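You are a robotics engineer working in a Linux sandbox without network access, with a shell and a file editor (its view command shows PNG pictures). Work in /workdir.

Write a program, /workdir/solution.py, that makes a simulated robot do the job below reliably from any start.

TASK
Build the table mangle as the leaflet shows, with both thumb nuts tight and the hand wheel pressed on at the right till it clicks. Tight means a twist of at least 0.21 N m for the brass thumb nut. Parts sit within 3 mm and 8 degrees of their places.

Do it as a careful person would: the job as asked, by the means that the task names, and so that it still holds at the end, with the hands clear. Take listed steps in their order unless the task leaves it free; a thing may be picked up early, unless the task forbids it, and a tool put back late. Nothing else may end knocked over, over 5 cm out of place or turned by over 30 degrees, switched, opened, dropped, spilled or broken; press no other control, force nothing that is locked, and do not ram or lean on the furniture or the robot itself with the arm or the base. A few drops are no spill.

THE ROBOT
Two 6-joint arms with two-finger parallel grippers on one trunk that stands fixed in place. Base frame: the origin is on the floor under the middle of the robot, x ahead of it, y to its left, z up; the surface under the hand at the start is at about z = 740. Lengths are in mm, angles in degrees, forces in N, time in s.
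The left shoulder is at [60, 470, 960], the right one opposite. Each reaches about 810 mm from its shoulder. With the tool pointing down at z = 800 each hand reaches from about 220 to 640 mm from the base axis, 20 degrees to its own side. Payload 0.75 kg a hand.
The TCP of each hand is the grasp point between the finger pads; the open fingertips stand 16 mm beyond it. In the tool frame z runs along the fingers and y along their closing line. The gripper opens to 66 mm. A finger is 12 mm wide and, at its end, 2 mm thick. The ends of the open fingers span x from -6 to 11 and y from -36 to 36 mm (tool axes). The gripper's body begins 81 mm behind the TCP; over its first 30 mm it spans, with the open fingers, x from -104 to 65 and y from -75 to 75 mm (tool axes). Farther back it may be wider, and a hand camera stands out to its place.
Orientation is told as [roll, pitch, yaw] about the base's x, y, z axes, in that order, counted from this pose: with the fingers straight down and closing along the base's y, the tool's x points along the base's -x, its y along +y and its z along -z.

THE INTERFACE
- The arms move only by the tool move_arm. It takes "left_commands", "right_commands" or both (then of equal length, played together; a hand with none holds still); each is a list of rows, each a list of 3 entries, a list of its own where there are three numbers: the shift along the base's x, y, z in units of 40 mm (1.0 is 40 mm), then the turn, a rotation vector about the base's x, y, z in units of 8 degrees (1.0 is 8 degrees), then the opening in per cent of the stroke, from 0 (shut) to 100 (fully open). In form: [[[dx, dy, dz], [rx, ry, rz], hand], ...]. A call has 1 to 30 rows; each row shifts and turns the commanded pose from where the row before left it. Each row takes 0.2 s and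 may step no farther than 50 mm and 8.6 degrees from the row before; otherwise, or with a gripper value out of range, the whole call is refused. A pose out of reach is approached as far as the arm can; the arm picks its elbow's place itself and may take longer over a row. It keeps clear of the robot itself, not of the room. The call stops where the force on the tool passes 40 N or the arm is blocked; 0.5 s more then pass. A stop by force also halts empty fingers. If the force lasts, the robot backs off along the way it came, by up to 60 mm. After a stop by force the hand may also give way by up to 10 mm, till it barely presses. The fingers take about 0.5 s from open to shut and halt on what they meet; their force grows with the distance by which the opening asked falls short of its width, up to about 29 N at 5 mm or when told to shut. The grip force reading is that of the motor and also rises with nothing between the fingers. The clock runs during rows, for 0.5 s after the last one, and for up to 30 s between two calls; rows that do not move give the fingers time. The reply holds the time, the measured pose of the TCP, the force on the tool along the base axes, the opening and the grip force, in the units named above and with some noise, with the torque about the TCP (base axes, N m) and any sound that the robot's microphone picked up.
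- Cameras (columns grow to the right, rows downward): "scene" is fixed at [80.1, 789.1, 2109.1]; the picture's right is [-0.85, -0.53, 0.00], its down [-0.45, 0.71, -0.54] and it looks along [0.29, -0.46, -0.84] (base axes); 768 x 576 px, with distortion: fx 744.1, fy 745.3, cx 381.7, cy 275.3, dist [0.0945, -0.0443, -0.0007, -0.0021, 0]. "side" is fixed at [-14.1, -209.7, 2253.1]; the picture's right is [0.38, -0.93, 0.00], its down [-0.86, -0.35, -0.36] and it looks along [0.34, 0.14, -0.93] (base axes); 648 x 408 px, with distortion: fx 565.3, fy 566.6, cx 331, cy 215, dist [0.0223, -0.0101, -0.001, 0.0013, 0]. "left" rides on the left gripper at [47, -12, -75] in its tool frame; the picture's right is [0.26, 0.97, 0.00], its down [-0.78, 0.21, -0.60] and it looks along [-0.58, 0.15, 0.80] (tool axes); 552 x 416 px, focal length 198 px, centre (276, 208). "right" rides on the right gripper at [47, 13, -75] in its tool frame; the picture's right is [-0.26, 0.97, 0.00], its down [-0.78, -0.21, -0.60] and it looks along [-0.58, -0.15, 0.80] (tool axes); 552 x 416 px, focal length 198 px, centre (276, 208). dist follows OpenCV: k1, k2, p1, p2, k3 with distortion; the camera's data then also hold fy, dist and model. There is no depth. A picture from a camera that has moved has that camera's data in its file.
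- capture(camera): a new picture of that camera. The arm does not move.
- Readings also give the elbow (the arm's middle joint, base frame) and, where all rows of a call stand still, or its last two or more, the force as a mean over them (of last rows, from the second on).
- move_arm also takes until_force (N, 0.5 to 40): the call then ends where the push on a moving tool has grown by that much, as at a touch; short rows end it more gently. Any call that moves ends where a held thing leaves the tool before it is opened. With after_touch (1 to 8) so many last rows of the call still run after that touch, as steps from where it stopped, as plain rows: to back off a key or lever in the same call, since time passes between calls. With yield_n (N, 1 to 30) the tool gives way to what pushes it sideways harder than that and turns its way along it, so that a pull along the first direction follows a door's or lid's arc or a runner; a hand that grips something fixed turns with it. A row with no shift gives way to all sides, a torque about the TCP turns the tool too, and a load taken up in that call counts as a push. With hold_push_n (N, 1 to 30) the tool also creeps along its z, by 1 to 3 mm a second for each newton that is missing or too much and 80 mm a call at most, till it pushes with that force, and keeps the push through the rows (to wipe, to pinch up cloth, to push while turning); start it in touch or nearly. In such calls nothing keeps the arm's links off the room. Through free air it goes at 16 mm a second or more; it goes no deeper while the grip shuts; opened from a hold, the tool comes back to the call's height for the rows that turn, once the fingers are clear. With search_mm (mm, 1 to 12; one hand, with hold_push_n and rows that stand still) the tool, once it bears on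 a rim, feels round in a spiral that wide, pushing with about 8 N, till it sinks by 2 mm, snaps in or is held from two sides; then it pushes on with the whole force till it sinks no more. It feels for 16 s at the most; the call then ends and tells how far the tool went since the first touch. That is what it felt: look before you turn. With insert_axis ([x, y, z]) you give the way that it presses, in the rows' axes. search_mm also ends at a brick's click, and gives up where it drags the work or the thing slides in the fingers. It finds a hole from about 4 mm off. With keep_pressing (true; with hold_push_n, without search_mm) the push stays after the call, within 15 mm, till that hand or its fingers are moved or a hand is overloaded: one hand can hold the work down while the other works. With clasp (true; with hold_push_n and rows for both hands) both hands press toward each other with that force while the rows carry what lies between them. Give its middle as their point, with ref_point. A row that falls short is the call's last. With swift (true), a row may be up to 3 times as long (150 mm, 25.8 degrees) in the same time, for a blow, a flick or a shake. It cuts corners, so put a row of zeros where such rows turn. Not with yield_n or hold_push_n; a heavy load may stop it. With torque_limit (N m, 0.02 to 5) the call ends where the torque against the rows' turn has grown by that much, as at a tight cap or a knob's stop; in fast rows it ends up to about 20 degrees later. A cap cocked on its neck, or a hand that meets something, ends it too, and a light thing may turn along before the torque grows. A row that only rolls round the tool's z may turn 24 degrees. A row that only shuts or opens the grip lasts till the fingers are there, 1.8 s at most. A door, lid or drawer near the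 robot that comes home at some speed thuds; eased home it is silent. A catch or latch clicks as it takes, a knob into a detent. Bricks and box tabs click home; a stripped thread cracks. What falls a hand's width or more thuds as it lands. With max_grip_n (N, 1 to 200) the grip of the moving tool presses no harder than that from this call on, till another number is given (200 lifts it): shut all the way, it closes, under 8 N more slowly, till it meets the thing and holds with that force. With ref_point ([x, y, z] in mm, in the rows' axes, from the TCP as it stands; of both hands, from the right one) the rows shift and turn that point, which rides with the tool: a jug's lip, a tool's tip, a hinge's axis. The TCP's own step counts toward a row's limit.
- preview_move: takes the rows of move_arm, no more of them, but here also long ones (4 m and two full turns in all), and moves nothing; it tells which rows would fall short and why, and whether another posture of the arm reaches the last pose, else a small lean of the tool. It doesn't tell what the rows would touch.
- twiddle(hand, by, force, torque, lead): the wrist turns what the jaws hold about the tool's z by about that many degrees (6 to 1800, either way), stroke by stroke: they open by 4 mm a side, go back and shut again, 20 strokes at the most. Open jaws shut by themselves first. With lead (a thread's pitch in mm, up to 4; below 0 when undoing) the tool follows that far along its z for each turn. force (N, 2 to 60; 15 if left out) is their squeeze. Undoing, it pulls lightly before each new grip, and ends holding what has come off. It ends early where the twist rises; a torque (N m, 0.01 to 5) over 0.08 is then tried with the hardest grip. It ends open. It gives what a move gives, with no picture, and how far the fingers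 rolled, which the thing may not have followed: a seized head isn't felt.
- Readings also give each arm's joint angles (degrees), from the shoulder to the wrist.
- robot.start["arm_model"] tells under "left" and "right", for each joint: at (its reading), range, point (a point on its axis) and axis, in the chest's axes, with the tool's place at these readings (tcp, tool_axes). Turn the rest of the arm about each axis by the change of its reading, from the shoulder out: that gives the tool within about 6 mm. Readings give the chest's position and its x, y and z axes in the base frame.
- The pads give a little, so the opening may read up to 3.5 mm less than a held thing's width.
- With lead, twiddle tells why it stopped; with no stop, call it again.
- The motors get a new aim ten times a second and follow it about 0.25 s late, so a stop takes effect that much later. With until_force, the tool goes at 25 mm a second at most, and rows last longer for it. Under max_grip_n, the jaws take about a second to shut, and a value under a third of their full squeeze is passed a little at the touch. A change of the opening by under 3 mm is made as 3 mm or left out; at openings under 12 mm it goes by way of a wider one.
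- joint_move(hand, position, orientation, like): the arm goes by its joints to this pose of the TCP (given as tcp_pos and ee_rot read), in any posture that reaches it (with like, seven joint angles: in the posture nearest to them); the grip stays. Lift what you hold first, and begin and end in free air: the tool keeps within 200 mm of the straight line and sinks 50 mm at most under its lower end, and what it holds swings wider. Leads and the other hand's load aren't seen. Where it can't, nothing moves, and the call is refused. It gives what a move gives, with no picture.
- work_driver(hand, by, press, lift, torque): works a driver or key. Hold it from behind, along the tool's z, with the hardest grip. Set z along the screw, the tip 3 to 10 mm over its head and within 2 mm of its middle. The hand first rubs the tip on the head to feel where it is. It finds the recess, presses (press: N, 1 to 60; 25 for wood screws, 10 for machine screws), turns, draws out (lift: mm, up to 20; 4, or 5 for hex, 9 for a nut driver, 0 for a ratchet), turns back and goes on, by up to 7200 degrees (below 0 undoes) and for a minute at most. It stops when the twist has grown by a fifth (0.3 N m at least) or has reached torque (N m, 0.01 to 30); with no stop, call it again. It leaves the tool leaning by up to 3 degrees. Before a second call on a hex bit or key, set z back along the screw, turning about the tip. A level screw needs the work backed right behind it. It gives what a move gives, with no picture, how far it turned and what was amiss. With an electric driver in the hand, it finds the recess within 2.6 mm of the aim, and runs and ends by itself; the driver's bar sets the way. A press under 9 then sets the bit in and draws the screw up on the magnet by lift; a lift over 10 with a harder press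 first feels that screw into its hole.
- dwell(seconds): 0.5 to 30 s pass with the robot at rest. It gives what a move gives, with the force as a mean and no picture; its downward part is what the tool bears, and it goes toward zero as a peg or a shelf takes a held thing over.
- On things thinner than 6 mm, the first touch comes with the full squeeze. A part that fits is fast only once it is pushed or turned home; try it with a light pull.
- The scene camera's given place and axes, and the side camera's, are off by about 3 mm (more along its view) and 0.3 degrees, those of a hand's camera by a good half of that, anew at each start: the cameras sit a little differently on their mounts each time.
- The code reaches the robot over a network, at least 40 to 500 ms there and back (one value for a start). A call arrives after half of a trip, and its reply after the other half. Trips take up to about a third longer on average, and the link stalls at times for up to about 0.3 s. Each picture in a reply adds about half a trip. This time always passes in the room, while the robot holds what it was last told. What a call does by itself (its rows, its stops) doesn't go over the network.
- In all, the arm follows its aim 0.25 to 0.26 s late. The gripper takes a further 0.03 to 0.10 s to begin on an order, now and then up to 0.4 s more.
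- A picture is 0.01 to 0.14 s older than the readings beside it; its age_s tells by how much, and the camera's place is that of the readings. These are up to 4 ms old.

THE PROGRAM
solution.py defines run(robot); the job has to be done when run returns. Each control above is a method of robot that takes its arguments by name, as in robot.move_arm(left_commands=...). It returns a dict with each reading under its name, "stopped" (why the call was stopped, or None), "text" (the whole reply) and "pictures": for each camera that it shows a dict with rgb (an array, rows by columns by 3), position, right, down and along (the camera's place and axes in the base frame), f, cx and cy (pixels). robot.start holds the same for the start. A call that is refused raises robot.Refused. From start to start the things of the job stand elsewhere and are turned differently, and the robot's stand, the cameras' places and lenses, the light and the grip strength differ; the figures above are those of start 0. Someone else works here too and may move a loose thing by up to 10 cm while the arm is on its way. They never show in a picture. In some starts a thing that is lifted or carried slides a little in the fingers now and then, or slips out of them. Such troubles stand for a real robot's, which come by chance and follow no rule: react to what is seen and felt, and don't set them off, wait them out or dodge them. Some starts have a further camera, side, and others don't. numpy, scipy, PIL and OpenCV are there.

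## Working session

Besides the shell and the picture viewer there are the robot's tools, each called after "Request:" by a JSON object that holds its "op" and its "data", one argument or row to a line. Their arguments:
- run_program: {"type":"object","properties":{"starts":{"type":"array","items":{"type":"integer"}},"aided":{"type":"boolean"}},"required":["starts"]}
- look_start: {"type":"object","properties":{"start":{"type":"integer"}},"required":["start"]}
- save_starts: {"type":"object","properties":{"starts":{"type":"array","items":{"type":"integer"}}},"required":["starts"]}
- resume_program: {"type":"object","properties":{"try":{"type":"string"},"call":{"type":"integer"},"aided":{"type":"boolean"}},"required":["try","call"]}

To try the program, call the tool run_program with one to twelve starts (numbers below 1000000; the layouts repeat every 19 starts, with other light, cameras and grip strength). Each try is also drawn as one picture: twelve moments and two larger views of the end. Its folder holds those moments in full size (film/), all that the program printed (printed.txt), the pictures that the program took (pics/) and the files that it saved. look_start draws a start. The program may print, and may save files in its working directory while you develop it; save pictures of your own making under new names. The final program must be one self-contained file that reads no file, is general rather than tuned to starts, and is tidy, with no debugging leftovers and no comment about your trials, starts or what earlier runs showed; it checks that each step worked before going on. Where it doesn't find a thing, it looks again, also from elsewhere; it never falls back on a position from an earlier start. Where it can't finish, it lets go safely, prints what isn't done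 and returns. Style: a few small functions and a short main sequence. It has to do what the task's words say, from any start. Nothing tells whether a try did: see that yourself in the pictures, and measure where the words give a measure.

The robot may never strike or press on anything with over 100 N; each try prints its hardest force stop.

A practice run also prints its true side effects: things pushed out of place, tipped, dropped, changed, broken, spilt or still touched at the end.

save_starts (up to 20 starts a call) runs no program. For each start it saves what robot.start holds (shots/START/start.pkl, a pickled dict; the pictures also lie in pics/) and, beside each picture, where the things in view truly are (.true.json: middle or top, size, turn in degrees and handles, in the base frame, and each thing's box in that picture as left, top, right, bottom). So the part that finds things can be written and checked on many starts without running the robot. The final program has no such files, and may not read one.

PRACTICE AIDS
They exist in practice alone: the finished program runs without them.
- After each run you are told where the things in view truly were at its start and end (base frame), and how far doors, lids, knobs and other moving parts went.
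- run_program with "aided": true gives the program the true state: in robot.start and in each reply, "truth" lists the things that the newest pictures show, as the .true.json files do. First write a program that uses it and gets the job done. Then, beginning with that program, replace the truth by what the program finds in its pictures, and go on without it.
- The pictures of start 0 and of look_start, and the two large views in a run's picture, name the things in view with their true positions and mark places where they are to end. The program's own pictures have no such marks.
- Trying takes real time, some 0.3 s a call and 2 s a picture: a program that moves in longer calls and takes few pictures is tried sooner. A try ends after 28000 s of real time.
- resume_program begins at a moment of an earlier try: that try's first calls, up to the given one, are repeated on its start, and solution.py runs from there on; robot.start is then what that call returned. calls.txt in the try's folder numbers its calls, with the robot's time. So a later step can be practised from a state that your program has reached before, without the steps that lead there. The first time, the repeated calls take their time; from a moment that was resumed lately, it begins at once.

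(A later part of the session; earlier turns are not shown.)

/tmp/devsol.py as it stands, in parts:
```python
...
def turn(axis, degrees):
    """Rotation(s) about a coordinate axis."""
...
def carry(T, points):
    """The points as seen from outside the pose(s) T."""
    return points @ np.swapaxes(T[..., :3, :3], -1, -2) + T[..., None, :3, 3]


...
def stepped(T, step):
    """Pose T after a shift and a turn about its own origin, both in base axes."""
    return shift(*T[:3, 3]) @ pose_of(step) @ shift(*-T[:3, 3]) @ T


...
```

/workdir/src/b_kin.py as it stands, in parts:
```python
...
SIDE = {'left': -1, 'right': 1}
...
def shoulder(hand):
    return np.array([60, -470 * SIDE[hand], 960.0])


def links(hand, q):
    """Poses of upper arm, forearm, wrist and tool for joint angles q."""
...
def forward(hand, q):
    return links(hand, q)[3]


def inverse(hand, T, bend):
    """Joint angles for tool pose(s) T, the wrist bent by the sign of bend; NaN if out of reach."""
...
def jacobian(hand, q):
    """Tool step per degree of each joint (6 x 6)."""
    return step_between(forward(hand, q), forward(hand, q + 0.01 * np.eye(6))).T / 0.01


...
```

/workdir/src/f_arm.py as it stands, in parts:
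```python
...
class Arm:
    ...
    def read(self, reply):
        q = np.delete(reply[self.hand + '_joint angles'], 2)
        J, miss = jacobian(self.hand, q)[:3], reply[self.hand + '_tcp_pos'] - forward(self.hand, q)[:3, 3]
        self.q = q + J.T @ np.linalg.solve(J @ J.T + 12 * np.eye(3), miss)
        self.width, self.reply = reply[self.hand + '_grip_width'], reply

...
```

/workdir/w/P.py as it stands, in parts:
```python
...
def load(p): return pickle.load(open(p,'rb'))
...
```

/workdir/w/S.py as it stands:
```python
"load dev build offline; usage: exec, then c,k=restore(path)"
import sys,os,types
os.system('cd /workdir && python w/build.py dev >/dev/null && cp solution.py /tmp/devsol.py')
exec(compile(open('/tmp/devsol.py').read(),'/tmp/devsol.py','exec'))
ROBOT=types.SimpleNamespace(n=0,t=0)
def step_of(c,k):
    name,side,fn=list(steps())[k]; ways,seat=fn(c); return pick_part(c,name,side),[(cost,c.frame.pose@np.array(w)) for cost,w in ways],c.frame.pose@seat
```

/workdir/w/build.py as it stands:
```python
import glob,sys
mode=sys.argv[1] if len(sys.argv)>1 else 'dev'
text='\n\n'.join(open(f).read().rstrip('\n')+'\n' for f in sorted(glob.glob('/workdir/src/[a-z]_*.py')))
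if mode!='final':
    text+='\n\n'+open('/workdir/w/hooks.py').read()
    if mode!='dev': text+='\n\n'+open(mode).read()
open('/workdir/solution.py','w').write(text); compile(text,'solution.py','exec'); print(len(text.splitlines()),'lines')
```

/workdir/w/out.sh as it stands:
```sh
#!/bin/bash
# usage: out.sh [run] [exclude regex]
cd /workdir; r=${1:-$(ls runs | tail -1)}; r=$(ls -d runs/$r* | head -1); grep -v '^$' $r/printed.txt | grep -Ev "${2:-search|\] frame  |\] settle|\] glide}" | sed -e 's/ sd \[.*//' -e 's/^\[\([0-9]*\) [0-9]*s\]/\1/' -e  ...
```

```bash
cd /workdir; cat src/e_vision.py; tail -60 runs/023_start20/printed.txt; tail -32 runs/023_start20/calls.txt | cut -c1-220
```

```text
# ---------------------------------------------------------------- seeing

# Colours beside the table's: centre and spread of log(R/G), log(B/G) and log(G).
COLOURS = {'green': ((-0.52, -0.16, -1.0), (0.22, 0.2, 1.0)),
           'red': ((1.1, -0.13, -1.7), (0.5, 0.35, 1.5)),
           'wood': ((0.37, -0.46, -1.1), (0.19, 0.24, 1.3)),
           'brass': ((0.36, -1.22, -0.8), (0.38, 0.4, 1.3)),
           'black': ((-0.02, 0.1, -1.8), (0.15, 0.18, 0.75)),
           'grey': ((-0.05, 0.13, -0.9), (0.1, 0.09, 0.55)),
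           'tin': ((0.0, 0.14, -0.6), (0.14, 0.08, 0.8))}


def sample(image, pixels):
    """Interpolated values at an array of pixel rows."""
    return cv2.remap(image, pixels.astype(np.float32), None, cv2.INTER_LINEAR, borderMode=cv2.BORDER_REPLICATE)


class Camera:
    """A hand camera at a pose of the tool, with the fingers before it."""

    def __init__(self, arm, tool):
        self.focal, self.centre, self.in_tool, self.width = arm.focal, arm.centre, arm.camera_in_tool(), arm.width
        self.pose = tool @ self.in_tool

    def tool(self):
        return self.pose @ inv(self.in_tool)

    def eye(self):
        return self.pose[:3, 3]

    def pixels(self, points):
        local = carry(inv(self.pose), points)
        return self.focal * local[..., :2] / np.maximum(local[..., 2:], 1e-3) + self.centre

    def rays(self, pixels):
        """Rays of unit depth through the pixels."""
        return np.c_[(pixels - self.centre) / self.focal, np.ones(len(pixels))] @ self.pose[:3, :3].T

    def shows(self, points, others=()):
        """Which points lie in the picture, hidden neither by the hand nor by other bodies."""
        pixels = self.pixels(points)
        seen = (pixels > 4).all(1) & (pixels < 2 * self.centre - [5, 28]).all(1)
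        for body in [Body(FINGER, T) for T in finger_poses(self.tool(), self.width)] + list(others):
            i = np.flatnonzero(seen)
            rays, to = points[i] - self.eye(), body.middle() - self.eye()
            i = i[norm(np.cross(unit(rays), to), axis=1) < body.shape.radius]
            if len(i):
                seen[i] = body.cast(self.eye(), points[i] - self.eye())[0] > 0.995
        return seen


def camera_pose(picture):
    T = shift(*picture['position'])
    T[:3, :3] = Rotation.from_matrix(np.transpose([picture[k] for k in ('right', 'down', 'along')])).as_matrix()
    return T


class View(Camera):
    """A picture of a hand camera."""

    def __init__(self, arm, picture):
        super().__init__(arm, arm.tool())
        self.hand, self.q, self.rgb = arm.hand, arm.q, np.float32(picture['rgb'])
        self.as_read = inv(forward(self.hand, self.q)) @ camera_pose(picture)
        self.pose = arm.drift @ self.pose_with(arm.errors)
        self.tones, self.shares = None, {}

    def pose_with(self, errors):
        """The camera's pose, given the arm's errors: those of the joints, the camera's mount and the base."""
        return shift(*errors[12:]) @ forward(self.hand, self.q + errors[:6]) @ self.as_read @ pose_of(errors[6:12])

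    def balance(self, table, usual):
        """Takes the table's colour in this picture as the measure for all colours."""
        spots = carry(table, np.array(list(itertools.product(range(-220, 160, 8), range(-450, 450, 8), [0]))))
        logs = np.log(cv2.GaussianBlur(self.rgb, (0, 0), 0.6) + 6)
        tones = np.dstack([logs[..., 0] - logs[..., 1], logs[..., 2] - logs[..., 1], logs[..., 1]])
        found = sample(tones, np.vstack([self.pixels(spots[self.shows(spots)]), self.centre])[None])[0]
        found = found[found[:, 2] > np.percentile(found[:, 2], 90) - 0.4]
        level = np.median(found, axis=0) if len(found) > 100 else np.zeros(3)
        if usual is not None:
            level = np.r_[usual[:2], level[2] if abs(level - usual)[:2].max() < 0.05 and len(found) > 100 else usual[2]]
        self.tones = np.float32(tones - level)
        return level

    def share(self, colour):
        """How much each pixel looks like the colour, from 0 to 1."""
        if colour not in self.shares:
            centre, spread = np.float32(COLOURS[colour])
            self.shares[colour] = 1 / (1 + (((self.tones - centre) / spread) ** 2).sum(2) ** 3 / 8)
        return self.shares[colour]


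def outline(view, body, others, reach):
    """Edge samples that the view should show: model points, pixels, outward normals, inner colours."""
    shape, eye = body.shape, view.eye()
    sight = carry(inv(body.pose), eye[None]) - shape.points
    a, b = (sight * shape.face_a).sum(1) > 0, (sight * shape.face_b).sum(1) > 0
    i = np.flatnonzero((a != b) | (a & b & shape.sharp))
    points = carry(body.pose, shape.points[i])
    depth = (points - eye) @ view.pose[:3, 2]
    keep = (depth > 20) & (body.cast(eye, points - eye)[0] > 1 - 0.4 / norm(points - eye, axis=1))
    i, points, depth = i[keep], points[keep], depth[keep, None]
    pixels = view.pixels(points)
    normals = unit(view.pixels(points + shape.along[i] @ body.pose[:3, :3].T * 0.1) - pixels)[:, ::-1] * [1, -1]
    (t1, c1, n1), (t2, c2, n2) = (body.cast(eye, view.rays(pixels + s * normals)) for s in (1.2, -1.2))
    jump = abs(np.minimum(t1, 999) - np.minimum(t2, 999)) > 0.07 * depth[:, 0]
    keep = (c1 != c2) | jump | ((c1 != '') & ((n1 * n2).sum(1) < 0.85)) | (shape.edge_colour[i] == 'hole')
    normals[t1 < t2] *= -1
    inner = np.where(c1 == c2, '', np.where(t1 < t2, c1, c2))
    for s in (-min(reach, 3) - 1, 0, 2):
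        keep[keep] = view.shows((eye + depth * view.rays(pixels + s * normals))[keep], others)
    i = i[keep]
    out, rim = unit(shape.face_a[i] + shape.face_b[i]), unit(np.cross(shape.along[i], sight[i]))
    out = np.where((a != b)[i, None], rim * np.sign((rim * out).sum(1, keepdims=True)), out)
    points = shape.cores[i] + shape.rounding[i] * out
    return points, view.pixels(carry(body.pose, points)), normals[keep], inner[keep]


def find_edges(view, pixels, normals, inner, reach):
    """Distance along each normal to the edge in the picture, and whether there is one.

    Far-reaching searches go by the colour inside, near ones by any change."""
    steps = np.arange(-reach - 1, reach + 1.01, 0.5)
    lines = pixels[:, None] + steps[:, None] * normals[:, None]
    profile = sample(view.rgb, lines)
    strength = norm(profile[:, 2:] - profile[:, :-2], axis=2) / np.sqrt(4 * profile.mean((1, 2)) + 1)[:, None]
    if reach > 3:
        strength[inner == ''] = 0
        for colour in set(inner) & set(COLOURS):
            share = sample(view.share(colour), lines[inner == colour])
            strength[inner == colour] = 4 * (share[:, :-2] - share[:, 2:])
    steps = steps[1:-1]
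    best = np.clip((strength * np.exp(-0.5 * (steps / reach) ** 2)).argmax(1), 1, len(steps) - 2)
    a, b, c = (strength[np.arange(len(best)), best + k] for k in (-1, 0, 1))
    offset = steps[best] + 0.25 * np.clip((a - c) / np.minimum(a - 2 * b + c, -1e-6), -2, 2)
    return offset, (b >= a) & (b >= c) & (b > 0.4)


class Fit:
    """Moves a body so that its edges meet those in the views.

    doubt tells how far it may be off in shift and turn, along the axes of the pose pivot."""

    def __init__(self, body, views, others, doubt, pivot, reaches=(3, 2, 2), step=np.zeros(6)):
        self.pivot, self.step = pivot, step
        self.body = Body(body.shape, pivot @ pose_of(step) @ inv(pivot) @ body.pose)
        self.prior = self.weight = np.diag(1 / np.maximum(doubt, 1e-3) ** 2)
        self.expected, self.score = 0, 0
        for reach in reaches:
            matches = [m for m in (self.match(view, others, reach) for view in views) if m]
            for _ in range(3):
                self.improve(matches, reach)
                self.body.pose = self.pivot @ pose_of(self.step) @ inv(self.pivot) @ body.pose
            self.expected = sum(m[4] for m in matches)
            self.met = sum((abs(self.misses(*m[:4])) < 1).sum() for m in matches)
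            self.score = self.met / (self.expected + 10)
        self.pose = self.body.pose

    def match(self, view, others, reach):
        points, pixels, normals, inner = outline(view, self.body, others, reach)
        if len(points) > 5:
            offset, found = find_edges(view, pixels, normals, inner, reach)
            return view, points[found], normals[found], (pixels + offset[:, None] * normals)[found], len(points)

    def misses(self, view, points, normals, targets):
        return ((targets - view.pixels(carry(self.body.pose, points))) * normals).sum(1)

    def improve(self, matches, reach):
        """One robust Gauss-Newton step."""
        self.weight, pull = self.prior.copy(), -self.prior @ self.step
        for view, points, normals, targets, count in matches:
            miss, world = self.misses(view, points, normals, targets), carry(self.body.pose, points)
            local = carry(inv(view.pose), world)
            slope = np.c_[normals, -(normals * local[:, :2]).sum(1) / local[:, 2]] * view.focal / local[:, 2:]
            slope = slope @ view.pose[:3, :3].T @ self.pivot[:3, :3]
            J = np.c_[slope, np.radians(np.cross(carry(inv(self.pivot), world) - self.step[:3], slope))]
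            w = 1 / (1 + (miss / (0.3 * reach)) ** 2) / (0.3 * reach) ** 2 / max(1, count / 40)
            self.weight += J.T @ (J * w[:, None])
            pull += J.T @ (miss * w)
        self.step = self.step + np.linalg.solve(self.weight, pull)


def best_fit(body, views, others, doubt, pivot):
    """Like Fit, but begun from the most promising of many trial steps."""
    random, starts = np.random.default_rng(0), [np.zeros(6)]
    outlines = [(view, *outline(view, body, others, 3)) for view in views]
    outlines = [(view, *(a[::len(a) // 120 + 1] for a in arrays)) for view, *arrays in outlines if len(arrays[0]) > 5]

    def merit(steps):
        poses, total = pivot @ pose_of(steps) @ inv(pivot) @ body.pose, -0.004 * ((steps / doubt) ** 2).sum(1)
        for view, points, _, normals, inner in outlines:
            within, beyond = (view.pixels(carry(poses, points)) + s * normals for s in (-1.8, 1.8))
            fit = np.tanh(norm(np.sqrt(sample(view.rgb, within)) - np.sqrt(sample(view.rgb, beyond)), axis=2) / 2)
            for colour in set(inner) & set(COLOURS):
                a, b = (sample(view.share(colour), pixels[:, inner == colour]) for pixels in (within, beyond))
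                fit[:, inner == colour] += 0.7 * (a - b) + 0.3 * a
            total += fit.mean(1) / len(outlines)
        return total

    steps = random.normal(size=(1500, 6)) * doubt
    steps = steps[np.argsort(-merit(steps))[:25]]
    for scale in (0.25, 0.1):
        trials = steps[:, None] + random.normal(size=(len(steps), 40, 6)) * doubt * scale
        merits = merit(trials.reshape(-1, 6)).reshape(len(steps), -1)
        steps = trials[np.arange(len(steps)), merits.argmax(1)][np.argsort(-merits.max(1))]
    for step in steps:
        if len(starts) < 4 and all(norm((step - start) / doubt) > 0.8 for start in starts[1:]):
            starts.append(step)
    fits = [Fit(body, views, others, doubt, pivot, (3, 3, 2, 2), step) for step in starts]
    return max(fits, key=lambda fit: fit.score + 0.5 * merit(fit.step[None])[0])


def evidence(body, view, others):
    """How many more of the body's edges and colours the view shows than chance would."""
    _, pixels, normals, inner = outline(view, body, others, 2)
    if not len(pixels):
        return 0
    offset, found = find_edges(view, pixels, normals, inner, 2)
    shares = [sample(view.share(colour), (pixels - 1.2 * normals)[None, inner == colour])
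              for colour in set(inner) & set(COLOURS)]
    return (found & (abs(offset) < 1.3)).sum() - 0.35 * len(pixels) + sum((share - 0.5).sum() for share in shares)


def plan_view(shape, rest):
    """Points on top of the resting shape that have its main colour, and points around it."""
    body, corners = Body(shape, rest), carry(rest, shape.corners)
    low, high = corners.min(0), corners.max(0)
    spacing, margin = np.prod((high - low)[:2]) ** 0.5 / 8, 0.3 * high[2] + 2
    axes = [np.arange(a - margin - spacing, b + margin + 2 * spacing, spacing) for a, b in zip(low[:2], high[:2])]
    grid = np.array(list(itertools.product(*[a - a.mean() + m for a, m in zip(axes, (low + high) / 2)], [0])))
    eye = np.array([0, 0, 1e5])
    depth, colour, _ = body.cast(eye, grid - eye)
    distance = norm(grid[:, None] - grid[colour != ''], axis=2).min(1)
    inside = colour == shape.colours[0]
    ring = grid[(distance > margin + spacing / 2) & (distance <= margin + 1.5 * spacing)]
    return eye + depth[inside, None] * (grid[inside] - eye), ring + [0, 0, high[2] / 2]


def spot(view, shape, rest, area, others):
    """Poses on the table at which the resting shape would cover its colour best, with that measure."""
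    share, (inside, ring) = view.share(shape.colours[0]), plan_view(shape, rest)
    anchor = inside[norm(inside - inside.mean(0), axis=1).argmin()]
    places = area(max(3, shape.radius / 14)) + [0, 0, anchor[2]]
    places = places[sample(share, view.pixels(places)) > 0.4]
    places = places[view.shows(places, others)]
    for body in others:
        places = places[body.shape.gap(carry(inv(body.pose), places), 10) > 6]
    if not len(places):
        return []
    turns = turn(Z, np.arange(0, 360, 15 if shape.radius < 70 else 7.5)) @ shift(*-anchor)
    scores = np.array([sample(share, view.pixels(places[:, None] + carry(T, inside))).mean(1)
                       - sample(share, view.pixels(places[:, None] + carry(T, ring))).mean(1) for T in turns])
    found = []
    while len(found) < 3 and scores.max() > 0.25:
        k, i = np.unravel_index(scores.argmax(), scores.shape)
        found.append((scores[k, i], shift(*places[i]) @ turns[k] @ rest))
        scores[:, norm(places - places[i], axis=1) < shape.radius] = 0
    return found




























































274 323.4 s move_arm
275 324.2 s move_arm
276 324.3 s capture
277 325.4 s move_arm
278 326.6 s move_arm
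279 328.4 s move_arm
280 328.4 s capture
281 335.0 s move_arm
282 336.4 s move_arm
283 337.6 s joint_move
284 339.3 s joint_move
285 341.0 s joint_move
286 342.6 s joint_move
287 343.7 s joint_move
288 343.8 s capture
289 344.8 s move_arm
290 346.4 s move_arm
291 346.5 s capture
292 347.5 s move_arm
293 348.7 s move_arm
294 350.1 s move_arm
295 350.1 s capture
296 352.0 s move_arm
297 352.9 s joint_move
298 353.6 s joint_move
299 354.9 s move_arm
300 355.8 s joint_move
301 356.9 s joint_move
302 358.7 s move_arm
303 360.0 s joint_move
304 361.4 s move_arm
305 362.7 s joint_move
```

```bash
cd /workdir; w/out.sh 023 'search' | tail -32; cat > /tmp/a.py <<'E'
import pickle,numpy as np
np.set_printoptions(precision=1,suppress=True,linewidth=200)
L=pickle.load(open('/workdir/runs/023_start20/log.pkl','rb'))
print(len(L))
for name,kw,r in L[-16:]:
    if 'refused' in r: print(name,'REFUSED',r['refused']); continue
    if name=='capture': print('capture'); continue
    if name=='joint_move': k=(np.array(kw['position']),np.array(kw['like']))
    else: 
        rows=kw.get('left_commands') or kw.get('right_commands'); k=(len(rows),np.sum([x[0] for x in rows],0)*40)
    print(name,k,'->',np.array(r['left_tcp_pos']),np.array(r['left_joint angles']),np.array(r['left_ft_force']),r['left_grip_width'],r['stopped'])
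print(L[-1][2]['text'])
E
python /tmp/a.py; ls runs/023_start20 runs/023_start20/film
```

```text
280 frame left 0.62 239 [-0.1 -0.5 0.6 0.1 0.1 0. ]
280 seat bearing left 0.71 45 [ 1.5 0.5 -0.5 0.4 0.9 -0.7]
280 seated True
280 == SNAP 3
280 ===== grey roller 0
280 take:l c1.2 w40 t13 az2v L7 z27
288 loose grey roller left 0.86 120 [-0.1 0.2 0.1 -0.1 -0.1 -0. ]
289 settle [ 1.8 -0.1 1.7 0.1 -0.1 -0.2]
290 glide [ 0.7 -0.8 1. -0.3 -0.3 0.2]
291 loose grey roller left 0.85 106 [ 0.1 -0.5 -0.1 0. 0. 0.1]
292 settle [-0.4 -0.2 -0.3 -0.2 0.4 0.3]
293 width 39.5 40 32.9 [-0.9 0.7 0. 0.1 0.4 -0.1]
295 held grey roller left 0.84 97 [-0.2 0.4 0.1 -0.1 0.1 -0.1]
295 put:l c1.3 w40 t21 az-18v L18 z68
the left arm was stopped: stopped (left hand): the arm was blocked; the commanded pose is now the measured one
298 put:l c1.3 w40 t21 az-18v L18 z68
the left arm was stopped: stopped (left hand): the arm was blocked; the commanded pose is now the measured one
301 put:l c1.3 w40 t21 az-18v L18 z68
the left arm was stopped: stopped (left hand): the arm was blocked; the commanded pose is now the measured one
303 put:l c1.3 w40 t21 az-18v L18 z68
the left arm was stopped: stopped (left hand): the arm was blocked; the commanded pose is now the measured one
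Traceback (most recent call last):
 File "solution.py", line 1596, in run
 try: body(R)
 ~~~~^^^
 File "solution.py", line 1648, in job
 part=pick_part(c,name,side); mount(c,part,*fn(c)); say('seated',part.seated); part.seated=True
 ~~~~~^^^^^^^^^^^^^^^
 File "solution.py", line 1545, in mount
 raise Trouble(f'the {part.name} is not in its place')
<run_path>.Trouble: the grey roller is not in its place
cpu 17 calls 305
96
move_arm (5, array([ 10.5,   2.1, -34. ])) -> [685.4 476.7 780.1] [ -0.9  61.5   0.   43.1   1.   63.1 -68.8] [-5.4 -0.7  0.5] 54.3 None
capture
move_arm (1, array([ 1.5, -3. , -3.2])) -> [687.4 475.8 777.5] [ -0.8  61.8   0.   43.1   1.1  62.1 -68.8] [-3.8 -0.5  0.3] 54.3 None
move_arm (2, array([0., 0., 0.])) -> [687.9 474.8 777.2] [ -0.8  62.    0.   42.8   1.3  62.2 -68.4] [-2.7 -0.2 -0.1] 39.5 None
move_arm (4, array([ 2.7,  0.9, 49.6])) -> [683.1 474.5 795.1] [ -0.8  60.4   0.   42.2   1.3  65.8 -68.2] [ 0.9  0.1 -5. ] 39.5 None
capture
move_arm (2, array([-3.3,  0.2, 13.6])) -> [681.2 474.8 809. ] [ -0.8  59.2   0.   41.8   1.2  67.9 -68.1] [ 1.6 -0.1 -5.4] 39.5 None
joint_move (array([691.4, 474.4, 891.3]), array([ -0.8,  51.1,   0. ,  42.9,   1.3,  68.3, -68.2])) -> [676.4 475.1 809.7] [ -0.8  58.8   0.   42.5   1.1  68.7 -68.1] [21.1 -0.8 -8.9] 39.5 None
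joint_move (array([ 578.9,  156.7, 1062.4]), array([ 32.5,  36.9,   0. ,  38.2,  -4.3,  78.7, -63. ])) -> [674.8 469.5 807.7] [ -0.3  58.8   0.   42.8   1.1  68.9 -68.1] [ 0.7  0.4 -2.2] 39.5 stopped (left hand): the arm was blocked; the commanded pose is now the measured one
move_arm (1, array([ 6.3, -0. , 35.8])) -> [674.3 476.9 817.1] [ -1.   58.1   0.   42.3   1.1  70.1 -68.1] [ 1.6  0.2 -5.4] 39.5 None
joint_move (array([682.8, 469. , 892.8]), array([ -0.2,  50.2,   0. ,  43.8,   1.1,  70.1, -68.1])) -> [668.5 469.  814.5] [ -0.3  57.6   0.   43.6   1.2  70.4 -68.3] [20.1  0.2 -8.8] 39.5 None
joint_move (array([ 576.5,  156. , 1062.3]), array([ 32.7,  36.2,   0. ,  39.4,  -4.4,  78.2, -62.7])) -> [648.  357.7 812.6] [ 10.8  56.6   0.   45.8  -0.4  71.4 -66.3] [ 3.6  5.2 -5. ] 39.8 stopped (left hand): the arm was blocked; the commanded pose is now the measured one
move_arm (3, array([ 4.9, -7.2, 54.3])) -> [641.8 309.4 851.1] [ 15.9  57.2   0.   37.2  -1.5  79.9 -65. ] [ 1.7  0.1 -4.1] 39.5 None
joint_move (array([652.1, 351.8, 941.2]), array([ 11.4,  44.4,   0. ,  45.3,  -0.2,  75.5, -66. ])) -> [636.1 348.  826.9] [ 12.1  56.1   0.   43.8  -0.6  76.9 -65.7] [-6.   0.8 -3.8] 39.5 stopped (left hand): the arm was blocked; the commanded pose is now the measured one
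move_arm (1, array([ 5.2, -1.1, 34. ])) -> [637.1 347.5 837.8] [ 12.2  55.7   0.   42.4  -0.6  78.6 -65.6] [ 1.2  0.  -4.2] 39.5 None
joint_move (array([638.6, 347.5, 959.7]), array([ 12.1,  41.7,   0. ,  46.4,  -0.6,  78.2, -65.8])) -> [623.6 350.  826.3] [ 12.2  55.1   0.   45.8  -0.5  78.7 -65.7] [-2.2  0.5 -3. ] 39.5 stopped (left hand): the arm was blocked; the commanded pose is now the measured one
t: 362.7
left_tcp_pos: [623.6, 350.0, 826.3]
left_ee_rot: [0.6, 0.2, -77.9]
left_ft_force: [-2.2, 0.5, -3.0]
left_wrist_torque: [-0.02, -0.04, 0.0]
left_grip_width: 39.5
left_grip_force: 33.1
left_joint angles: [12.2, 55.1, 0.0, 45.8, -0.5, 78.7, -65.7]
left_elbow: [333.9, 411.0, 1083.2]
right_tcp_pos: [391.3, -470.2, 1200.0]
right_ee_rot: [0.0, -15.2, -0.2]
right_ft_force: [0.3, -0.2, 0.2]
right_wrist_torque: [-0.01, 0.03, -0.04]
right_grip_width: 15.1
right_grip_force: 0.0
right_joint angles: [0.0, -9.9, 0.0, 74.9, 0.0, 99.9, 0.1]
right_elbow: [66.9, -470.1, 1266.0]
chest position: [0.1, 0.1, 960.2]
chest axes: [[1.0, 0.0, -0.0001], [0.0, 1.0, 0.0], [0.0001, 0.0, 1.0]]
stops so far: 4
stopped (left hand): the arm was blocked; the commanded pose is now the measured one
runs/023_start20:
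calls.txt
film
film.png
log.pkl
pics
printed.txt
sheet_2.jpg
sheet_3.jpg
snap_2.pkl
snap_3.pkl
solution.py

runs/023_start20/film:
00_197s.png
01_209s.png
02_221s.png
03_233s.png
04_245s.png
05_264s.png
06_293s.png
07_309s.png
08_327s.png
09_344s.png
10_363s.png
11_363s.png
```

```bash
cd /workdir; cat > /tmp/a.py <<'E'
exec(open('/workdir/w/S.py').read())
np.set_printoptions(precision=1,suppress=True,linewidth=220)
L=pickle.load(open('/workdir/runs/023_start20/log.pkl','rb'))
def grav(q,W=0):
    a=np.radians(q[1]); b=a+np.radians(q[2]); T=forward('left',q); up,fo,wr,to=links('left',q)
    pts=[(0.7926,carry(up,np.array([[20.7,0,226.5]]))[0]),(0.322,carry(fo,np.array([[0,0,105.7]]))[0]),(0.415,carry(fo,np.array([[0,0,251.]]))[0]),(0.115,carry(wr,np.array([[0,0,47.]]))[0]),(0.594,carry(wr,np.array([[0,0,115.]]))[0]),(W,to[:3,3])]
    ax=turn(Z,-q[0])[:3,0]
    return sum(m*9.81*((p-shoulder('left'))@ax)/1000 for m,p in pts)
aim=None; t0=0
for name,kw,r in L[1:]:
    if 'refused' in r or name=='capture': continue
    if name=='joint_move':
        if kw['hand']!='left': continue
        aim=forward('left',np.delete(kw['like'],2))
    else:
        rows=kw.get('left_commands')
        if not rows or aim is None: continue
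        for x in rows: aim=stepped(aim,np.r_[np.array(x[0])*40,np.array(x[1])*8])
    q=np.delete(r['left_joint angles'],2); J=jacobian('left',q)*np.array([180/np.pi/1000]*3+[1]*3)[:,None]
    tau=J.T@np.r_[r['left_ft_force'],r['left_wrist_torque']]
    qa=inverse('left',aim,q[4])
    print(name[:4],f"{r['t']:.1f}",q,'lag',qa-q,'tau',tau,f'G {grav(q):.1f}',r['left_grip_width'],'STOP' if r['stopped'] else '')
    if r['stopped']: aim=forward('left',q)
E
python /tmp/a.py | tail -48
```

```text
move 306.2 [ 32.3  22.6 102.6 -83.8  27.8  98.5] lag [ 0.  -0.3  0.1 -0.7  0.1  0.6] tau [-0.3 -0.2 -0.1 -0.   0.2 -0. ] G 6.6 24.4 
move 307.0 [ 32.3  23.  103.  -85.4  27.8 100.1] lag [ 0.  -0.4  0.   0.1  0.1 -0.2] tau [-0.4 -0.5 -0.4 -0.1  0.1  0. ] G 6.6 24.4 
move 307.8 [ 32.3  23.3 103.2 -86.8  27.8 101.5] lag [-0.  -0.3  0.2 -0.1  0.1 -0. ] tau [-0.1 -0.8 -0.7 -0.1  0.   0. ] G 6.6 24.4 
move 308.6 [ 32.2  24.1 103.4 -88.8  27.8 103.8] lag [ 0.1 -0.2  0.4 -1.   0.2  0.8] tau [ 0.3 -0.8 -1.2 -0.2 -0.1  0.1] G 6.6 24.4 
move 309.4 [ 32.2  24.9 103.6 -90.9  27.8 106.1] lag [ 0.  -0.2  0.4 -0.9  0.2  0.8] tau [ 0.1 -1.  -1.3 -0.2 -0.   0. ] G 6.6 24.4 
move 310.4 [ 32.3  25.3 104.  -94.   28.2 109.6] lag [-0.1  0.2  0.2  0.2  0.2 -0.5] tau [ 0.4 -3.  -1.4 -0.2  0.4  0. ] G 6.7 24.4 
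move 311.1 [ 32.3  25.7 104.  -94.3  28.2 110.2] lag [-0.2  0.1 -0.3  0.1 -0.4 -0.4] tau [ 0.4 -3.5 -1.1 -0.1  0.6  0.1] G 6.7 24.4 
move 312.1 [ 32.1  26.5 104.1 -95.   27.6 110.7] lag [ 0.  -0.3  0.2 -0.5  0.3  0.3] tau [-0.1 -1.4 -1.3 -0.2  0.2  0. ] G 6.7 24.4 
move 312.9 [ 32.1  27.4 104.5 -98.2  27.9 113.9] lag [-0.  -0.2  0.1  0.4  0.4 -0.3] tau [ 0.4 -1.9 -3.2 -0.6 -0.1  0. ] G 6.7 24.4 
move 313.7 [  32.2   28.3  104.7 -100.7   28.4  117. ] lag [-0.1 -0.1  0.2 -0.1  0.3 -0.3] tau [ 0.4 -1.5 -1.3 -0.2  0.   0.1] G 6.8 24.4 
move 314.5 [  32.2   29.3  104.8 -102.5   28.6  118.9] lag [-0.1 -0.2  0.2 -0.6  0.6  0.6] tau [ 0.2 -0.8 -0.9 -0.1 -0.1  0.1] G 6.8 24.4 
move 315.3 [  32.2   30.2  104.9 -104.5   28.9  121.1] lag [-0.1 -0.1  0.2 -0.4  0.5  0.3] tau [ 0.7 -0.9 -1.2 -0.2 -0.2  0. ] G 6.8 24.4 
move 316.1 [  32.2   31.1  104.9 -105.8   29.   122.7] lag [-0.1 -0.1  0.1 -0.9  0.7  0.8] tau [-0.4 -1.6 -1.4 -0.2  0.3  0.1] G 6.9 24.4 
move 316.9 [  32.1   31.9  104.9 -107.2   29.2  124.2] lag [ 0.  -0.   0.  -0.8  0.7  0.8] tau [-0.  -1.5 -1.5 -0.2  0.2  0.1] G 6.9 24.4 
move 317.7 [  32.1   32.7  104.9 -108.5   29.5  125.6] lag [ 0.   0.  -0.  -0.8  0.6  0.9] tau [-0.5 -2.4 -2.  -0.3  0.5  0.1] G 6.9 24.4 
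move 318.6 [  32.4   33.7  104.8 -110.    30.5  127.5] lag [-0.3 -0.2 -0.2 -0.6 -0.1  0.4] tau [ 0.  -0.6 -0.5 -0.1  0.1 -0. ] G 7.0 24.4 
move 319.4 [  32.4   34.7  104.8 -111.5   30.9  129.3] lag [-0.2 -0.2 -0.3 -0.4  0.4  0.3] tau [ 0.6 -1.2 -1.  -0.2  0.   0. ] G 7.0 24.4 
move 320.2 [  32.4   35.6  104.8 -113.    31.3  131. ] lag [-0.2 -0.1 -0.4 -0.2  0.3  0.2] tau [-0.4 -1.4 -1.  -0.2  0.3 -0. ] G 7.0 24.4 
move 321.0 [  32.3   36.6  104.7 -114.5   31.6  132.7] lag [-0.1 -0.2 -0.4  0.  -0.   0. ] tau [-0.2 -1.3 -0.8 -0.   0.3  0.1] G 7.1 24.4 
move 321.8 [  32.3   37.   104.6 -114.8   31.6  133.2] lag [-0.1 -0.3 -0.3 -0.3 -0.1  0.1] tau [-0.4 -1.8 -1.3 -0.1  0.5  0.1] G 7.1 24.4 
move 322.7 [  32.2   37.3  104.6 -115.3   31.4  133.9] lag [-0.  -0.2 -0.4 -0.1  0.  -0.1] tau [-0.3 -1.3 -1.  -0.1  0.4  0.1] G 7.1 24.4 
move 323.4 [  32.2   37.6  104.5 -115.6   31.4  134.2] lag [-0.  -0.2 -0.4  0.3  0.1  0.1] tau [-0.6 -1.7 -1.  -0.1  0.5  0. ] G 7.1 24.4 
move 324.2 [  32.2   37.6  104.5 -115.6   31.4  134.3] lag [-0.   0.1 -0.5  0.3  0.2  0.1] tau [ 0.1 -2.  -1.5 -0.4  0.4 -0. ] G 7.1 24.4 
move 325.4 [  32.2   37.7  104.5 -115.7   31.4  134.5] lag [-0.  -0.8 -0.1  0.1  0.2 -0.1] tau [ 0.  -0.3 -0.2 -0.   0.   0. ] G 7.1 24.4 
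move 326.6 [  32.2   37.7  104.5 -116.2   31.4  134.9] lag [-0.  -0.8 -0.1  0.6  0.2 -0.5] tau [ 0.  -0.6 -0.5 -0.1  0.1 -0. ] G 7.1 33.3 
move 328.4 [  34.7   31.3  112.  -113.9   33.6  135. ] lag [ 0.3 -2.   0.2  0.2  0.3 -0.1] tau [-0.6  1.1  0.   0.  -0.2 -0. ] G 6.5 33.3 
move 335.0 [  34.7   31.1  112.3 -114.    33.6  135.4] lag [ 0.3 -1.8 -0.1  0.3  0.3 -0.5] tau [ 0.2  0.8 -0.3 -0.1 -0.3  0. ] G 6.5 54.3 
move 336.4 [  36.2   27.9  115.4 -112.1   34.3  134.2] lag [ 0.2 -1.7  0.1  0.1  0.5  0.2] tau [ 0.2  0.9  0.1 -0.1 -0.4 -0.1] G 6.2 54.3 
join 337.6 [  36.9    7.5  118.5 -109.2   35.2  134.7] lag [ 0.1 -1.7  0.2 -0.5  0.2  0.5] tau [ 0.2  0.6 -0.2 -0.1 -0.3 -0. ] G 5.1 54.3 
join 339.3 [ 24.2  18.4  97.  -72.7  44.5  67.4] lag [-0.  -0.2 -1.  -0.1  0.3  0.1] tau [-0.7 -0.5  0.4  0.   0.5 -0. ] G 6.4 54.3 
join 341.0 [ 11.6  29.8  74.7 -36.   54.    0. ] lag [-0.1 -0.3 -1.   0.2  0.3 -0.1] tau [ 0.   0.5  1.1  0.2  0.6 -0. ] G 7.5 54.3 
join 342.6 [ -1.   41.2  52.    0.9  63.9 -67.5] lag [-0.1 -0.5 -0.7  0.5 -0.1 -0.2] tau [-0.3  0.5  1.  -0.2  0.8 -0. ] G 8.4 54.3 
join 343.7 [ -1.   54.9  49.    0.9  63.7 -67.9] lag [ 0.1 -0.4 -1.1 -0.   0.1  0. ] tau [0.1 0.2 1.1 0.1 0.9 0. ] G 9.0 54.3 
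move 344.8 [ -0.9  55.5  48.2   1.3  63.7 -68.5] lag [ 0.1 -0.4 -0.8  0.1 -0.  -0.1] tau [-0.3  0.4  1.2 -0.1  0.9 -0. ] G 9.0 54.3 
move 346.4 [ -0.9  61.5  43.1   1.   63.1 -68.8] lag [ 0.1 -0.6 -0.6 -0.1 -0.6  0. ] tau [0.4 0.7 1.3 0.2 1.1 0. ] G 9.3 54.3 
move 347.5 [ -0.8  61.8  43.1   1.1  62.1 -68.8] lag [ 0.1 -0.3 -1.   0.4 -0.   0.4] tau [0.3 0.5 1.  0.1 0.8 0. ] G 9.3 54.3 
move 348.7 [ -0.8  62.   42.8   1.3  62.2 -68.4] lag [ 0.1 -0.5 -0.7  0.2 -0.1  0. ] tau [ 0.1  0.7  0.9 -0.   0.6  0. ] G 9.3 39.5 
move 350.1 [ -0.8  60.4  42.2   1.3  65.8 -68.2] lag [ 0.  -3.2 -1.1  0.1  0.1 -0.2] tau [-0.1  2.9  1.4 -0.  -0.   0. ] G 9.2 39.5 
move 352.0 [ -0.8  59.2  41.8   1.2  67.9 -68.1] lag [ 0.  -2.9 -1.6  0.1  0.6 -0.1] tau [ 0.1  3.   1.3  0.  -0.2 -0. ] G 9.2 39.5 
join 352.9 [ -0.8  58.8  42.5   1.1  68.7 -68.1] lag [ 0.  -7.7  0.4  0.2 -0.4 -0.1] tau [ 0.6  2.3 -2.5  0.2 -3.8  0. ] G 9.2 39.5 
join 353.6 [ -0.3  58.8  42.8   1.1  68.9 -68.1] lag [ 32.8 -21.9  -4.6  -5.4   9.8   5.1] tau [-0.3  1.2  0.5 -0.1 -0.1  0. ] G 9.2 39.5 STOP
move 354.9 [ -1.   58.1  42.3   1.1  70.1 -68.1] lag [ 0.7 -2.1 -0.6  0.   0.3 -0. ] tau [-0.1  3.   1.3 -0.  -0.2  0. ] G 9.1 39.5 
join 355.8 [ -0.3  57.6  43.6   1.2  70.4 -68.3] lag [ 0.1 -7.4  0.2 -0.1 -0.3  0.2] tau [-0.2  2.4 -2.3 -0.1 -3.7  0. ] G 9.1 39.5 
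join 356.9 [ 10.8  56.6  45.8  -0.4  71.4 -66.3] lag [ 21.9 -20.4  -6.4  -4.    6.8   3.6] tau [-3.4  2.5  0.8 -0.7 -0.5  0. ] G 9.0 39.8 STOP
move 358.7 [ 15.9  57.2  37.2  -1.5  79.9 -65. ] lag [-4.5 -4.1  5.1  1.1 -3.9 -0.8] tau [-0.4  2.2  0.9 -0.1 -0.3  0. ] G 9.1 39.5 
join 360.0 [ 12.1  56.1  43.8  -0.6  76.9 -65.7] lag [ -0.7 -11.7   1.5   0.4  -1.4  -0.3] tau [ 0.3  3.   2.6  0.1  1.2 -0. ] G 9.0 39.5 STOP
move 361.4 [ 12.2  55.7  42.4  -0.6  78.6 -65.6] lag [-0.1 -2.2  0.   0.  -0.  -0.2] tau [-0.1  2.3  1.  -0.1 -0.2 -0. ] G 9.0 39.5 
join 362.7 [ 12.2  55.1  45.8  -0.5  78.7 -65.7] lag [ -0.1 -13.4   0.6  -0.1  -0.5  -0.1] tau [-0.   2.   1.4  0.   0.4  0. ] G 8.9 39.5 STOP
```

View /workdir/runs/023_start20/film/10_363s.png

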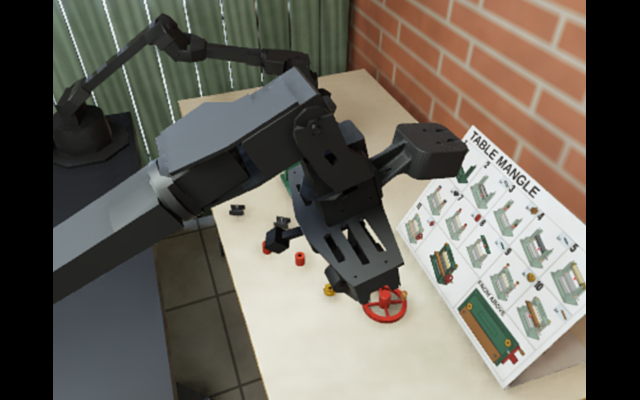

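```bash
cd /workdir; cat > /tmp/a.py <<'E'
import pickle,numpy as np
L=pickle.load(open('/workdir/runs/023_start20/log.pkl','rb'))
for name,kw,r in L[-12:-4]:
    if name=='capture': continue
    print(name,{k:(np.round(v,1).tolist() if k in('position','orientation','like') else '') for k,v in kw.items()})
    print('   ',' | '.join(l for l in r['text'].split('\n') if not l.startswith(('right','chest'))))
E
python /tmp/a.py; ls runs/023_start20/pics | tail
```

```text
move_arm {'left_commands': ''}
    t: 350.1 | left_tcp_pos: [683.1, 474.5, 795.1] | left_ee_rot: [10.3, -5.5, -67.4] | left_ft_force: [0.9, 0.1, -5.0] | left_wrist_torque: [-0.01, -0.06, 0.0] | left_grip_width: 39.5 | left_grip_force: 32.6 | left_joint angles: [-0.8, 60.4, 0.0, 42.2, 1.3, 65.8, -68.2] | left_elbow: [349.9, 474.1, 1056.1] | left joints allow a turn about the tool's z of: [100.0, -240.0]
move_arm {'left_commands': ''}
    t: 352.0 | left_tcp_pos: [681.2, 474.8, 809.0] | left_ee_rot: [9.9, -5.3, -67.3] | left_ft_force: [1.6, -0.1, -5.4] | left_wrist_torque: [-0.01, -0.07, -0.03] | left_grip_width: 39.5 | left_grip_force: 32.7 | left_joint angles: [-0.8, 59.2, 0.0, 41.8, 1.2, 67.9, -68.1] | left_elbow: [348.1, 474.1, 1062.0] | left joints allow a turn about the tool's z of: [100.0, -240.0]
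joint_move {'hand': '', 'position': [691.4, 474.4, 891.3], 'orientation': [16.1, -7.8, -68.2], 'like': [-0.8, 51.1, 0.0, 42.9, 1.3, 68.3, -68.2]}
    t: 352.9 | left_tcp_pos: [676.4, 475.1, 809.7] | left_ee_rot: [8.9, -4.8, -67.3] | left_ft_force: [21.1, -0.8, -8.9] | left_wrist_torque: [-0.06, -0.01, 0.0] | left_grip_width: 39.5 | left_grip_force: 33.0 | left_joint angles: [-0.8, 58.8, 0.0, 42.5, 1.1, 68.7, -68.1] | left_elbow: [347.2, 473.9, 1065.0]
joint_move {'hand': '', 'position': [578.9, 156.7, 1062.4], 'orientation': [25.4, -7.8, -97.1], 'like': [32.5, 36.9, 0.0, 38.2, -4.3, 78.7, -63.0]}
    t: 353.6 | left_tcp_pos: [674.8, 469.5, 807.7] | left_ee_rot: [8.5, -4.7, -67.8] | left_ft_force: [0.7, 0.4, -2.2] | left_wrist_torque: [-0.01, 0.0, 0.03] | left_grip_width: 39.5 | left_grip_force: 32.9 | left_joint angles: [-0.3, 58.8, 0.0, 42.8, 1.1, 68.9, -68.1] | left_elbow: [347.0, 471.0, 1065.0] | stops so far: 1 | stopped (left hand): the arm was blocked; the commanded pose is now the measured one
move_arm {'left_commands': ''}
    t: 354.9 | left_tcp_pos: [674.3, 476.9, 817.1] | left_ee_rot: [8.5, -4.7, -67.1] | left_ft_force: [1.6, 0.2, -5.4] | left_wrist_torque: [-0.01, -0.09, 0.02] | left_grip_width: 39.5 | left_grip_force: 32.8 | left_joint angles: [-1.0, 58.1, 0.0, 42.3, 1.1, 70.1, -68.1] | left_elbow: [345.8, 474.9, 1067.9] | left joints allow a turn about the tool's z of: [100.0, -240.0] | stops so far: 1
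joint_move {'hand': '', 'position': [682.8, 469.0, 892.8], 'orientation': [14.4, -6.9, -68.5], 'like': [-0.2, 50.2, 0.0, 43.8, 1.1, 70.1, -68.1]}
    t: 355.8 | left_tcp_pos: [668.5, 469.0, 814.5] | left_ee_rot: [7.3, -4.2, -67.9] | left_ft_force: [20.1, 0.2, -8.8] | left_wrist_torque: [0.02, -0.01, 0.03] | left_grip_width: 39.5 | left_grip_force: 33.0 | left_joint angles: [-0.3, 57.6, 0.0, 43.6, 1.2, 70.4, -68.3] | left_elbow: [344.9, 470.9, 1070.1] | stops so far: 1
joint_move {'hand': '', 'position': [576.5, 156.0, 1062.3], 'orientation': [25.4, -7.8, -97.1], 'like': [32.7, 36.2, 0.0, 39.4, -4.4, 78.2, -62.7]}
    t: 356.9 | left_tcp_pos: [648.0, 357.7, 812.6] | left_ee_rot: [5.8, -2.2, -77.3] | left_ft_force: [3.6, 5.2, -5.0] | left_wrist_torque: [-0.38, 0.0, -0.04] | left_grip_width: 39.8 | left_grip_force: 32.3 | left_joint angles: [10.8, 56.6, 0.0, 45.8, -0.4, 71.4, -66.3] | left_elbow: [339.1, 416.1, 1075.2] | stops so far: 2 | stopped (left hand): the arm was blocked; the commanded pose is now the measured one
312_left.json
312_left.png
317_left.json
317_left.png
325_left.json
325_left.png
329_left.json
329_left.png
333_left.json
333_left.png
```

```bash
cd /workdir; cat > /tmp/a.py <<'E'
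exec(open('/workdir/w/S.py').read())
import glob
np.set_printoptions(precision=1,suppress=True,linewidth=220)
def grav(hand,q,W=0):
    up,fo,wr,to=links(hand,q)
    pts=[(0.7926,carry(up,np.array([[20.7,0,226.5]]))[0]),(0.322,carry(fo,np.array([[0,0,105.7]]))[0]),(0.415,carry(fo,np.array([[0,0,251.]]))[0]),(0.115,carry(wr,np.array([[0,0,47.]]))[0]),(0.594,carry(wr,np.array([[0,0,115.]]))[0]),(W,to[:3,3])]
    ax=turn(Z,SIDE[hand]*q[0])[:3,0]
    return sum(m*9.81*((p-shoulder(hand))@ax)/1000 for m,p in pts)
for f in sorted(glob.glob('/workdir/runs/0[12]*/log.pkl')):
    L=pickle.load(open(f,'rb')); prev=L[0][2]; 
    for name,kw,r in L[1:]:
        if 'refused' in r or name=='capture': continue
        hand=kw.get('hand') or ('left' if 'left_commands' in kw else 'right')
        q=np.delete(r[hand+'_joint angles'],2); q0=np.delete(prev[hand+'_joint angles'],2)
        if q[1]<q0[1]-1 and grav(hand,q0)>8.3 and '016' not in f:
            lag=np.delete(kw['like'],2)[1]-q[1] if name=='joint_move' else np.nan
            n=len(kw.get(hand+'_commands',[]))
            print(f[14:17],name[:4],n,hand[0],f"dt {r['t']-prev['t']:.1f} q2 {q0[1]:.1f}->{q[1]:.1f} lag {lag:.1f} G {grav(hand,q0):.1f}->{grav(hand,q):.1f} w {r[hand+'_grip_width']}",np.array(r[hand+'_ft_force']))
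        prev=r
E
python /tmp/a.py | tail -70
```

```text
Traceback (most recent call last):
  File "/tmp/a.py", line 11, in <module>
    for name,kw,r in L[1:]:
        ^^^^^^^^^
ValueError: too many values to unpack (expected 3)
```

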